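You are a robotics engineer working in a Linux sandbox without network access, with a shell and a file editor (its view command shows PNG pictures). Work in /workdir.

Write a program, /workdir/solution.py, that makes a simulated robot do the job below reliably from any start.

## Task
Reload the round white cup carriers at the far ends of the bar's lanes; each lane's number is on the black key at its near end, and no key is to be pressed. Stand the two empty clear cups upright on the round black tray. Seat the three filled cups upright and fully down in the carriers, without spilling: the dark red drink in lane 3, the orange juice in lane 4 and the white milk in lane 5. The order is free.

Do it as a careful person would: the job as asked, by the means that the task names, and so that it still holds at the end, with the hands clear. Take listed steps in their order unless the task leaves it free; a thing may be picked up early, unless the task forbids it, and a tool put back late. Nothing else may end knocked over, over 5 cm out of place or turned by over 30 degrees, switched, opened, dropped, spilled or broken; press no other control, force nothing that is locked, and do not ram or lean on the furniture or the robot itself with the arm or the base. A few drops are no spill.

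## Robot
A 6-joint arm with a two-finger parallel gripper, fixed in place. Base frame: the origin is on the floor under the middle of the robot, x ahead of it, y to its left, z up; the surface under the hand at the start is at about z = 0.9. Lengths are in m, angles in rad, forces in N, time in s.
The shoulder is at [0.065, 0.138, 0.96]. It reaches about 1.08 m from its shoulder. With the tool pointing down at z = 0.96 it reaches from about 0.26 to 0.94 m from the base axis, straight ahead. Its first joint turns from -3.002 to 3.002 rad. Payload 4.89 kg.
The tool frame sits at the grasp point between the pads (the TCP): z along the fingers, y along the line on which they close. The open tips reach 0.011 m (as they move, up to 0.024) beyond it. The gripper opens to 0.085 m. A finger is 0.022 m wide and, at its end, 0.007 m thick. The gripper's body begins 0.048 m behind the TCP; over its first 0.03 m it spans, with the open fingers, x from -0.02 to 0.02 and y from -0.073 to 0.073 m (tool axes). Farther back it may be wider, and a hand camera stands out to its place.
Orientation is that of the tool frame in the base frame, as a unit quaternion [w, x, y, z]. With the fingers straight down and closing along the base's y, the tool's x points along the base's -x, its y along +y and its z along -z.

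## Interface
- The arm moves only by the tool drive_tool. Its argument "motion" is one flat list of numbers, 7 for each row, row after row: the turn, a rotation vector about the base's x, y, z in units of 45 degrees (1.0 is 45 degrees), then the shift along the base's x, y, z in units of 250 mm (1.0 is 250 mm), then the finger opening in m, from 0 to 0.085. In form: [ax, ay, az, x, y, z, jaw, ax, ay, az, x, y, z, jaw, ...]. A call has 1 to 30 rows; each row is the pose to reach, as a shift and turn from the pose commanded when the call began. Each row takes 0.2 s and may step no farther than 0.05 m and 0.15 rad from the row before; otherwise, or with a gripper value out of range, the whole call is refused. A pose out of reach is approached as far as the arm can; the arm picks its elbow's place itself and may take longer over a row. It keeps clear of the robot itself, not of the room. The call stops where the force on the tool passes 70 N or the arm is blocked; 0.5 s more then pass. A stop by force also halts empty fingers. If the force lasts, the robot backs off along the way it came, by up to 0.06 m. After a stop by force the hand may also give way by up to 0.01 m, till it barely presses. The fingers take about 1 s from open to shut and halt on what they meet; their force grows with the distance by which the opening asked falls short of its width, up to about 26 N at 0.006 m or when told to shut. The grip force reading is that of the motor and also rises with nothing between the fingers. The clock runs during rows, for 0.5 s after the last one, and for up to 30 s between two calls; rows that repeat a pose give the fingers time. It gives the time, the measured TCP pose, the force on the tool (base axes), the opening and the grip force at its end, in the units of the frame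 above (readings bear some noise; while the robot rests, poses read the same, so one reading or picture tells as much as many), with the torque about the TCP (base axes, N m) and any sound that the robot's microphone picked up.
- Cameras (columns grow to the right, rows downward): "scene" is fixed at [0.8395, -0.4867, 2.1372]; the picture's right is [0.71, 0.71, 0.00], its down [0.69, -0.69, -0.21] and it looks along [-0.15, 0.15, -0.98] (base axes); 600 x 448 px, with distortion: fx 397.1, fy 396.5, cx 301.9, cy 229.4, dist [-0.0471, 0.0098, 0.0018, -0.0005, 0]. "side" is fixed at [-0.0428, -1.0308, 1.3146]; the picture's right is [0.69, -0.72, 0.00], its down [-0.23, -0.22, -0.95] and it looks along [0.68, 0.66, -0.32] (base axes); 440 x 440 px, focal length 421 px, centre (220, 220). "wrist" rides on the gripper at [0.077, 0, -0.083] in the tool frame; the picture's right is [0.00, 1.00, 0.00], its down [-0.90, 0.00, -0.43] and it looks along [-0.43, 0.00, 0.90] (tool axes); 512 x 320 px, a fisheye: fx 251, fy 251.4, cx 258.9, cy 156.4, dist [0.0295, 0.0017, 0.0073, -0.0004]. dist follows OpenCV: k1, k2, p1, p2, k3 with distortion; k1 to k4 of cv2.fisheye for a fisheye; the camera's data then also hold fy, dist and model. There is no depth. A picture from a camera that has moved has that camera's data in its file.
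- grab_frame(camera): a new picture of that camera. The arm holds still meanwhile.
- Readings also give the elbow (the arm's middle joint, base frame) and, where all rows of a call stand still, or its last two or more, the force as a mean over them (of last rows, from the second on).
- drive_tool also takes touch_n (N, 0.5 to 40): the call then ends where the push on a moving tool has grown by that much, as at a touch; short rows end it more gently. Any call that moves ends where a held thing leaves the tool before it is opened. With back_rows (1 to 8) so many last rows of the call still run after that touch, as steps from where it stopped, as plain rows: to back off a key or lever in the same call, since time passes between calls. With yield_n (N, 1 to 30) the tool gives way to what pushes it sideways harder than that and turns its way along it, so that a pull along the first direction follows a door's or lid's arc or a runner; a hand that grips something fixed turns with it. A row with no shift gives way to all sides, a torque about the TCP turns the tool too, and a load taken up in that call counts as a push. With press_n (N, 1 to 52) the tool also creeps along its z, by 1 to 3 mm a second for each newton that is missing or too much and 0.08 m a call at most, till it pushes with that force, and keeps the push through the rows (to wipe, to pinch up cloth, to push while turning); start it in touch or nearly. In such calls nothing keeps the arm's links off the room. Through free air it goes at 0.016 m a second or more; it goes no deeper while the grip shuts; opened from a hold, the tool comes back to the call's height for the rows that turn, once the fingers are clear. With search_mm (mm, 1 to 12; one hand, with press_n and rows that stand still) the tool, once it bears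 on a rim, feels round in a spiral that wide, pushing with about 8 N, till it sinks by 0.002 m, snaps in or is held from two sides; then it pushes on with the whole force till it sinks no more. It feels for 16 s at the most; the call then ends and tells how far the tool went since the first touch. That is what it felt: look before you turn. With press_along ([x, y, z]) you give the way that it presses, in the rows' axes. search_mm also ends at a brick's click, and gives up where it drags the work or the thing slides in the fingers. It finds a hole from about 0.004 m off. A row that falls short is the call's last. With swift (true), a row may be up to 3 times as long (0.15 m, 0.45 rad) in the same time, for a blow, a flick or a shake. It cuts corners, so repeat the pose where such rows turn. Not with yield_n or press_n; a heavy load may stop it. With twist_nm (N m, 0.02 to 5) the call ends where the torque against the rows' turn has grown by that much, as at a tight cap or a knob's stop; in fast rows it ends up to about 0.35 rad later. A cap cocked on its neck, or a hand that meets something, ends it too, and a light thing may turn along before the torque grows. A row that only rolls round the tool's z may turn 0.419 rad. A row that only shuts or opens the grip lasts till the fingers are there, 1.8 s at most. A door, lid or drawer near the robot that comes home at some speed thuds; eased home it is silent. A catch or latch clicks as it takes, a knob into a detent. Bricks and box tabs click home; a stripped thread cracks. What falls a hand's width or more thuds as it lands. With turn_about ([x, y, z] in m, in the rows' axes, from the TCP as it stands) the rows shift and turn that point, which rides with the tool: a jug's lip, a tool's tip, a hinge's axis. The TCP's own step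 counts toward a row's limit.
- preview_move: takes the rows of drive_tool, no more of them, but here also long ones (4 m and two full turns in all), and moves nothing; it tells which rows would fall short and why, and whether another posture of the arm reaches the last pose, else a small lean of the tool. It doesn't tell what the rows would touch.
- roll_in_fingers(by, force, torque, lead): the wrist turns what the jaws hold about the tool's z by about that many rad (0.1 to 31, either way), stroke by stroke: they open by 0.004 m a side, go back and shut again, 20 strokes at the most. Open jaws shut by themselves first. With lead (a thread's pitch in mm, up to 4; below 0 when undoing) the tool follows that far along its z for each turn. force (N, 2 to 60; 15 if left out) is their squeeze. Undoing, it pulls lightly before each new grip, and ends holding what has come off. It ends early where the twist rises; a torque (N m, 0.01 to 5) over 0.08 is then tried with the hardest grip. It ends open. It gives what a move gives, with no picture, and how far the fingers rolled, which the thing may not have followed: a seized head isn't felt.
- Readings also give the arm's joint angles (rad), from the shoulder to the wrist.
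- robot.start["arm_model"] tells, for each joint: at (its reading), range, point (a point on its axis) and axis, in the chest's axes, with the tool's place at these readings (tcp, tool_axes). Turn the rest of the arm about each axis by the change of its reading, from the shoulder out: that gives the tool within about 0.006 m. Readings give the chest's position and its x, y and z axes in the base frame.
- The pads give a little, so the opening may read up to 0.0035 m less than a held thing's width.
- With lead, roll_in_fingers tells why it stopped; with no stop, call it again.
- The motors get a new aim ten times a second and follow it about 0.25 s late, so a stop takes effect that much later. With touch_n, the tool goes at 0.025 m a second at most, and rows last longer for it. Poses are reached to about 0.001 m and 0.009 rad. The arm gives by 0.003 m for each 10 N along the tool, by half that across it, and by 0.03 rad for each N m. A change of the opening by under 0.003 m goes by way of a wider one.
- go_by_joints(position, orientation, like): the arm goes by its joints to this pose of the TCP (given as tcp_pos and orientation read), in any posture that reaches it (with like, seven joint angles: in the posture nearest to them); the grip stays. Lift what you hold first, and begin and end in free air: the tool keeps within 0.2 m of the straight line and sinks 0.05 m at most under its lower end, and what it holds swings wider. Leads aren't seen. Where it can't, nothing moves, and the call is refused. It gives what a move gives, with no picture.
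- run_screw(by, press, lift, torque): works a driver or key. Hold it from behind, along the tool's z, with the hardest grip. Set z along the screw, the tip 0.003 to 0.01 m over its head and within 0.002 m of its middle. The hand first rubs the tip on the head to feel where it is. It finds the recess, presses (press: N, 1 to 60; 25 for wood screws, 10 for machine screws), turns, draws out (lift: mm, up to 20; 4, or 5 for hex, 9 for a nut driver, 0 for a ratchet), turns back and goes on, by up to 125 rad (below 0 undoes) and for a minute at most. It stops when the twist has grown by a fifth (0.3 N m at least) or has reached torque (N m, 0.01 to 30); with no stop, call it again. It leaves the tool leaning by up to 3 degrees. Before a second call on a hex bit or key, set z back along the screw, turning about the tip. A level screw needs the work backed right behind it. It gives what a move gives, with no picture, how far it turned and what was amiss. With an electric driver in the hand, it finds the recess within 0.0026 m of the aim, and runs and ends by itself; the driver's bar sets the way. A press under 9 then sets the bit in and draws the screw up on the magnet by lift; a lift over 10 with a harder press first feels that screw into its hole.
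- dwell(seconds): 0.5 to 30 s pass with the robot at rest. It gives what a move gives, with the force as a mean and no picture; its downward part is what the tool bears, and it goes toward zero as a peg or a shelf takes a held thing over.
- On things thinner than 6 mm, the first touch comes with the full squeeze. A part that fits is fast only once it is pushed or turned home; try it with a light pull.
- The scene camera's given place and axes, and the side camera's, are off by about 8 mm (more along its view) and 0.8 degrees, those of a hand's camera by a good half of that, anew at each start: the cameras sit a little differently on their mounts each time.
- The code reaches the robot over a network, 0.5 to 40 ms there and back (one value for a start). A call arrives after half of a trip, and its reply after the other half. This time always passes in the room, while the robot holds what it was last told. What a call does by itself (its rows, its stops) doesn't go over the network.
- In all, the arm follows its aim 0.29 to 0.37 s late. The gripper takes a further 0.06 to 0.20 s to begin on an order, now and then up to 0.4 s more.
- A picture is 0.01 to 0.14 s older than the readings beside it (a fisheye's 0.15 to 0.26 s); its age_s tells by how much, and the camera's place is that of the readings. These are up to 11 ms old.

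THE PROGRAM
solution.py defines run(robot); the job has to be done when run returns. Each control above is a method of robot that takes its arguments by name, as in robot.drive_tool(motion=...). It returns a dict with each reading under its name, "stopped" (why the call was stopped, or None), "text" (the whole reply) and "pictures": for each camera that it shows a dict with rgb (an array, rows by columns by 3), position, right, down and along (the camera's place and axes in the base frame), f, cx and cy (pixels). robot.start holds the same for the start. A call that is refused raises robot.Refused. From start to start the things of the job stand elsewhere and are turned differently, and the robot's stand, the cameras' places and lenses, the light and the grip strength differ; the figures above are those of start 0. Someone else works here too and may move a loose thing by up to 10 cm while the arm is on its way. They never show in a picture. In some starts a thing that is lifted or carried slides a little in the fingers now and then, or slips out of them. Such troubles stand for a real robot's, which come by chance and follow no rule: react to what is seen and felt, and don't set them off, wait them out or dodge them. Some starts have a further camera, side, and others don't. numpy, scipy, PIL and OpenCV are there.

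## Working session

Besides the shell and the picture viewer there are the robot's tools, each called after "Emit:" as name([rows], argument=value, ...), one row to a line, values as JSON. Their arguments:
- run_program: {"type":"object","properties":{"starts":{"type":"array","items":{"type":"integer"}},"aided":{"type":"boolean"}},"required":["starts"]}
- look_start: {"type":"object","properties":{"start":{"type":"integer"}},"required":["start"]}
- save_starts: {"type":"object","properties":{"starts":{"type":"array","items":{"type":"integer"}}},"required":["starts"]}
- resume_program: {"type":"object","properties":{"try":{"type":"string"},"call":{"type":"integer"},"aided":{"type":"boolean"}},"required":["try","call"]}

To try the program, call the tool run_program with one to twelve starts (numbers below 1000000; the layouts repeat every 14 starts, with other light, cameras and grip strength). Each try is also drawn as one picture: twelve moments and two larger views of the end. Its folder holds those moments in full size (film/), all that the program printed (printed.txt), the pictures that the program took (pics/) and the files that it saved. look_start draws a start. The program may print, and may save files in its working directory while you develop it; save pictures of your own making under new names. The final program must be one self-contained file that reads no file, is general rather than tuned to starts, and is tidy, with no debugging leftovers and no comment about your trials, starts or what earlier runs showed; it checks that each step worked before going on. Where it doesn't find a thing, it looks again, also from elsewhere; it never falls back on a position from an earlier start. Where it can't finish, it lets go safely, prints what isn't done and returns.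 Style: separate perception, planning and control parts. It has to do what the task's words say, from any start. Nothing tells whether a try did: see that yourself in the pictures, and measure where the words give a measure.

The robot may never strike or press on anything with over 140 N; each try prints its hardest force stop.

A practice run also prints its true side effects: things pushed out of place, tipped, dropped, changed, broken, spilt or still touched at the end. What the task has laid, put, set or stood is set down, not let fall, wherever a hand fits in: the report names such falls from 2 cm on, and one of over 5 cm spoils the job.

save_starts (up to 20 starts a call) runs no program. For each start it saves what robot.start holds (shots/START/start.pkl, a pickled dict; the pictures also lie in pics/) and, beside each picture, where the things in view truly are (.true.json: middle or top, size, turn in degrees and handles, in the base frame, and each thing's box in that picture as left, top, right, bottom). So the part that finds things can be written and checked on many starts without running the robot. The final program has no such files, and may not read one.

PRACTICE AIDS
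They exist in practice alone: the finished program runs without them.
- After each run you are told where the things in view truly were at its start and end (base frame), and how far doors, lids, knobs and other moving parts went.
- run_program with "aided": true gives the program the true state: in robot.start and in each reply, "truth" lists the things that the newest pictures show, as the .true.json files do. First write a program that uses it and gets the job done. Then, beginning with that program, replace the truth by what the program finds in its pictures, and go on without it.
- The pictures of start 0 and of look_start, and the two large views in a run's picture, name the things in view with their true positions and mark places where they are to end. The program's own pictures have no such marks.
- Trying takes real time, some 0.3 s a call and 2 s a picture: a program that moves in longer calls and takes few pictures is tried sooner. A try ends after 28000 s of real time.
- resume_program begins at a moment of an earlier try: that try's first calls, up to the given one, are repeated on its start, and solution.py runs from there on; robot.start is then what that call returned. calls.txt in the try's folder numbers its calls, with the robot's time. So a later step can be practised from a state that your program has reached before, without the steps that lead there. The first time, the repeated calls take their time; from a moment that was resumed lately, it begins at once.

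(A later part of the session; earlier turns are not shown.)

View /workdir/view/end038.png

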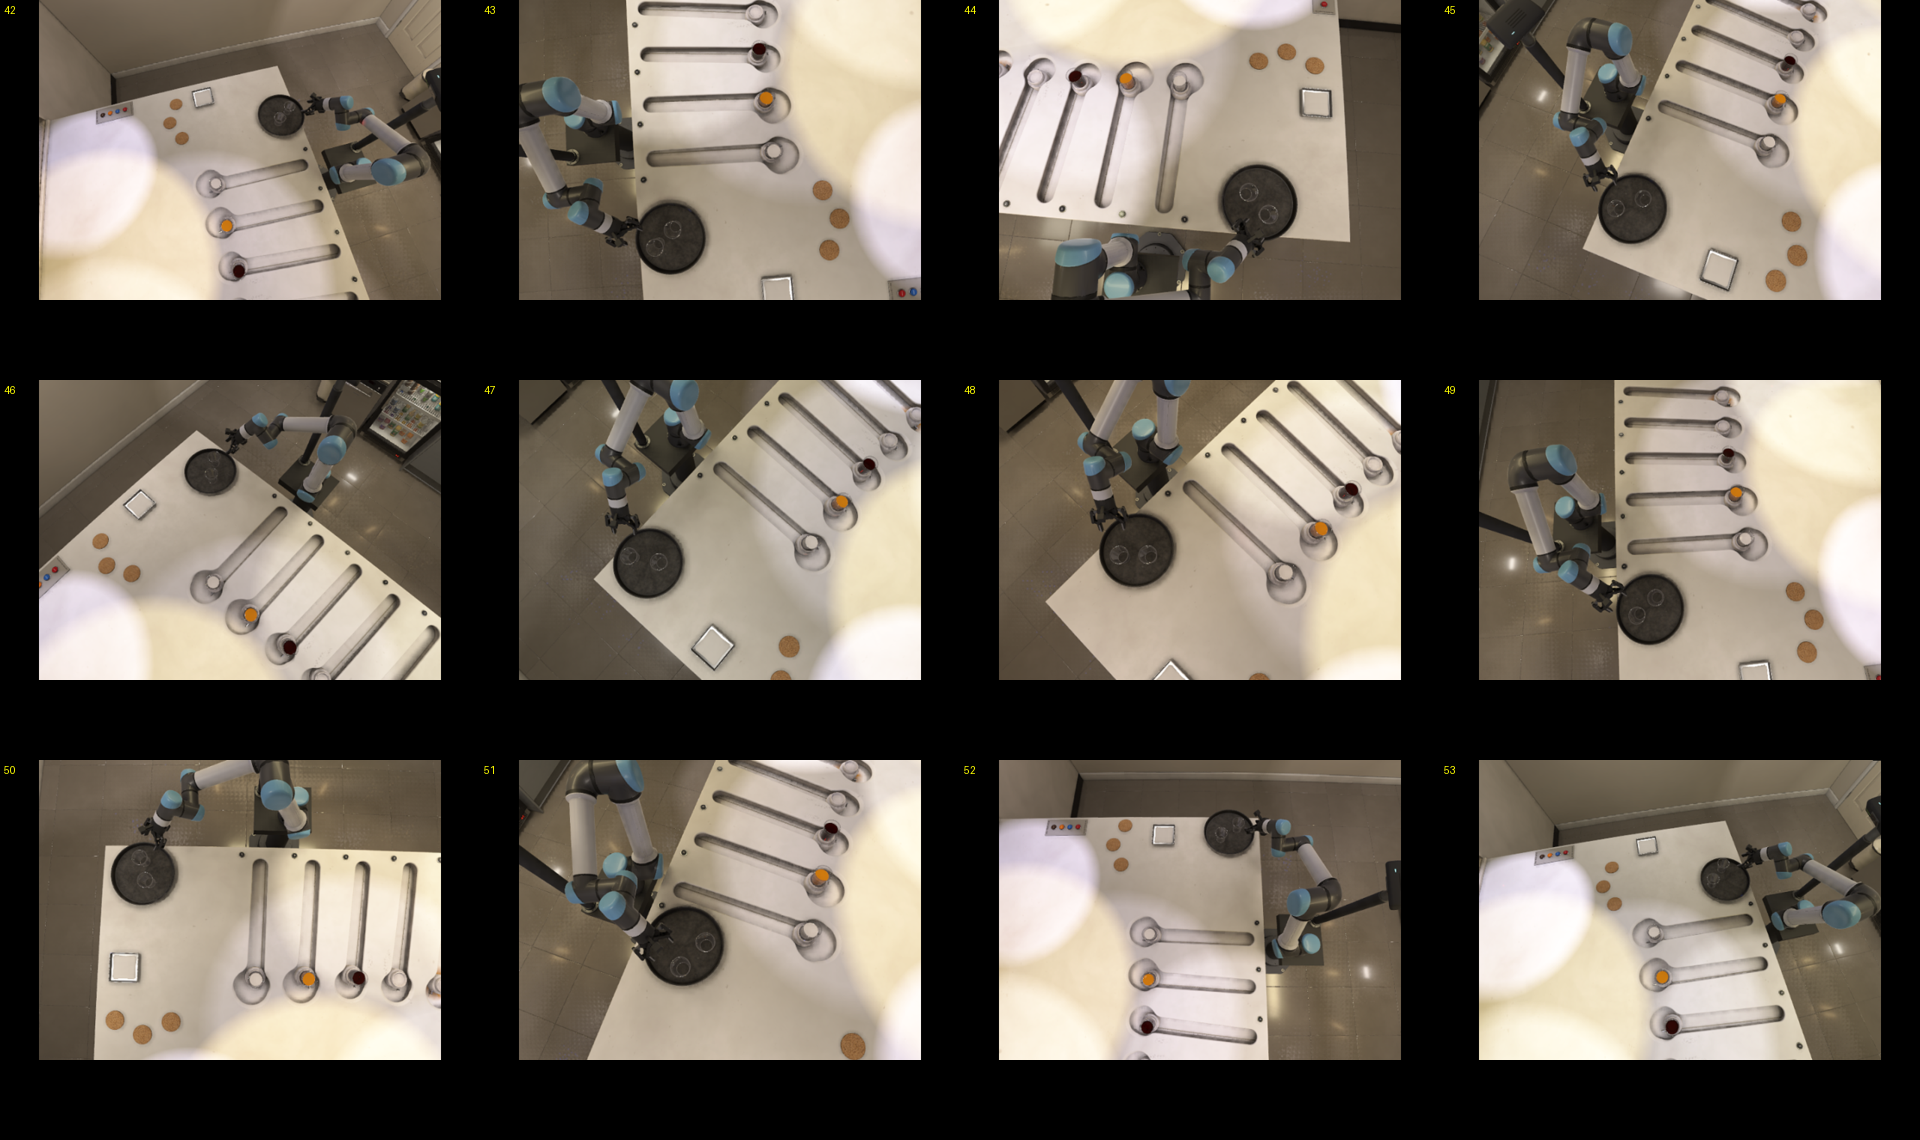

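View /workdir/runs/038_start47/film.png

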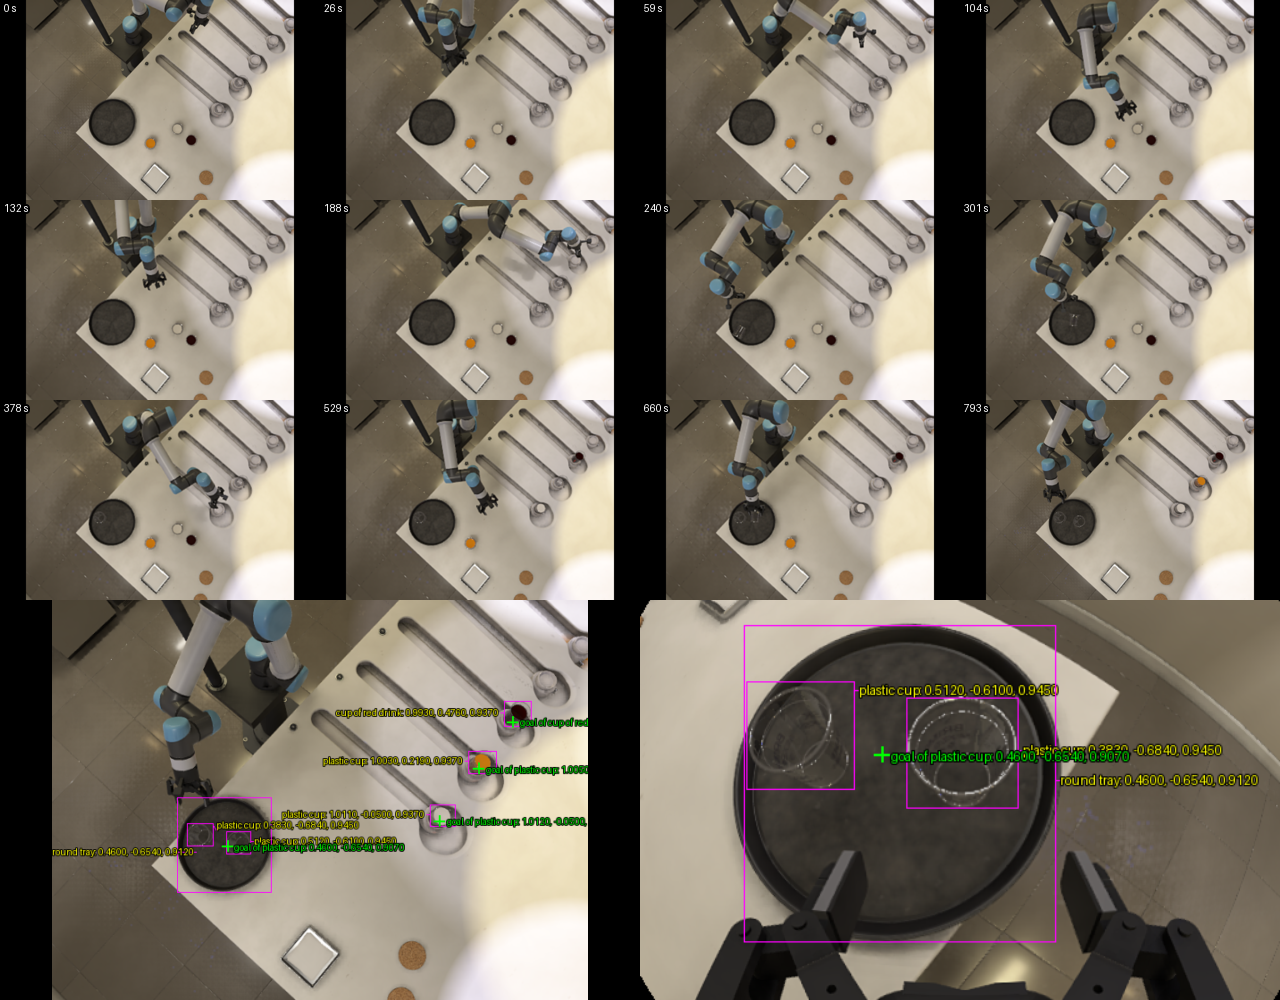

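```bash
cd /workdir && cmp solution.py runs/038_start53/solution.py && echo same && grep -c . solution.py
```

```text
same
1276
```

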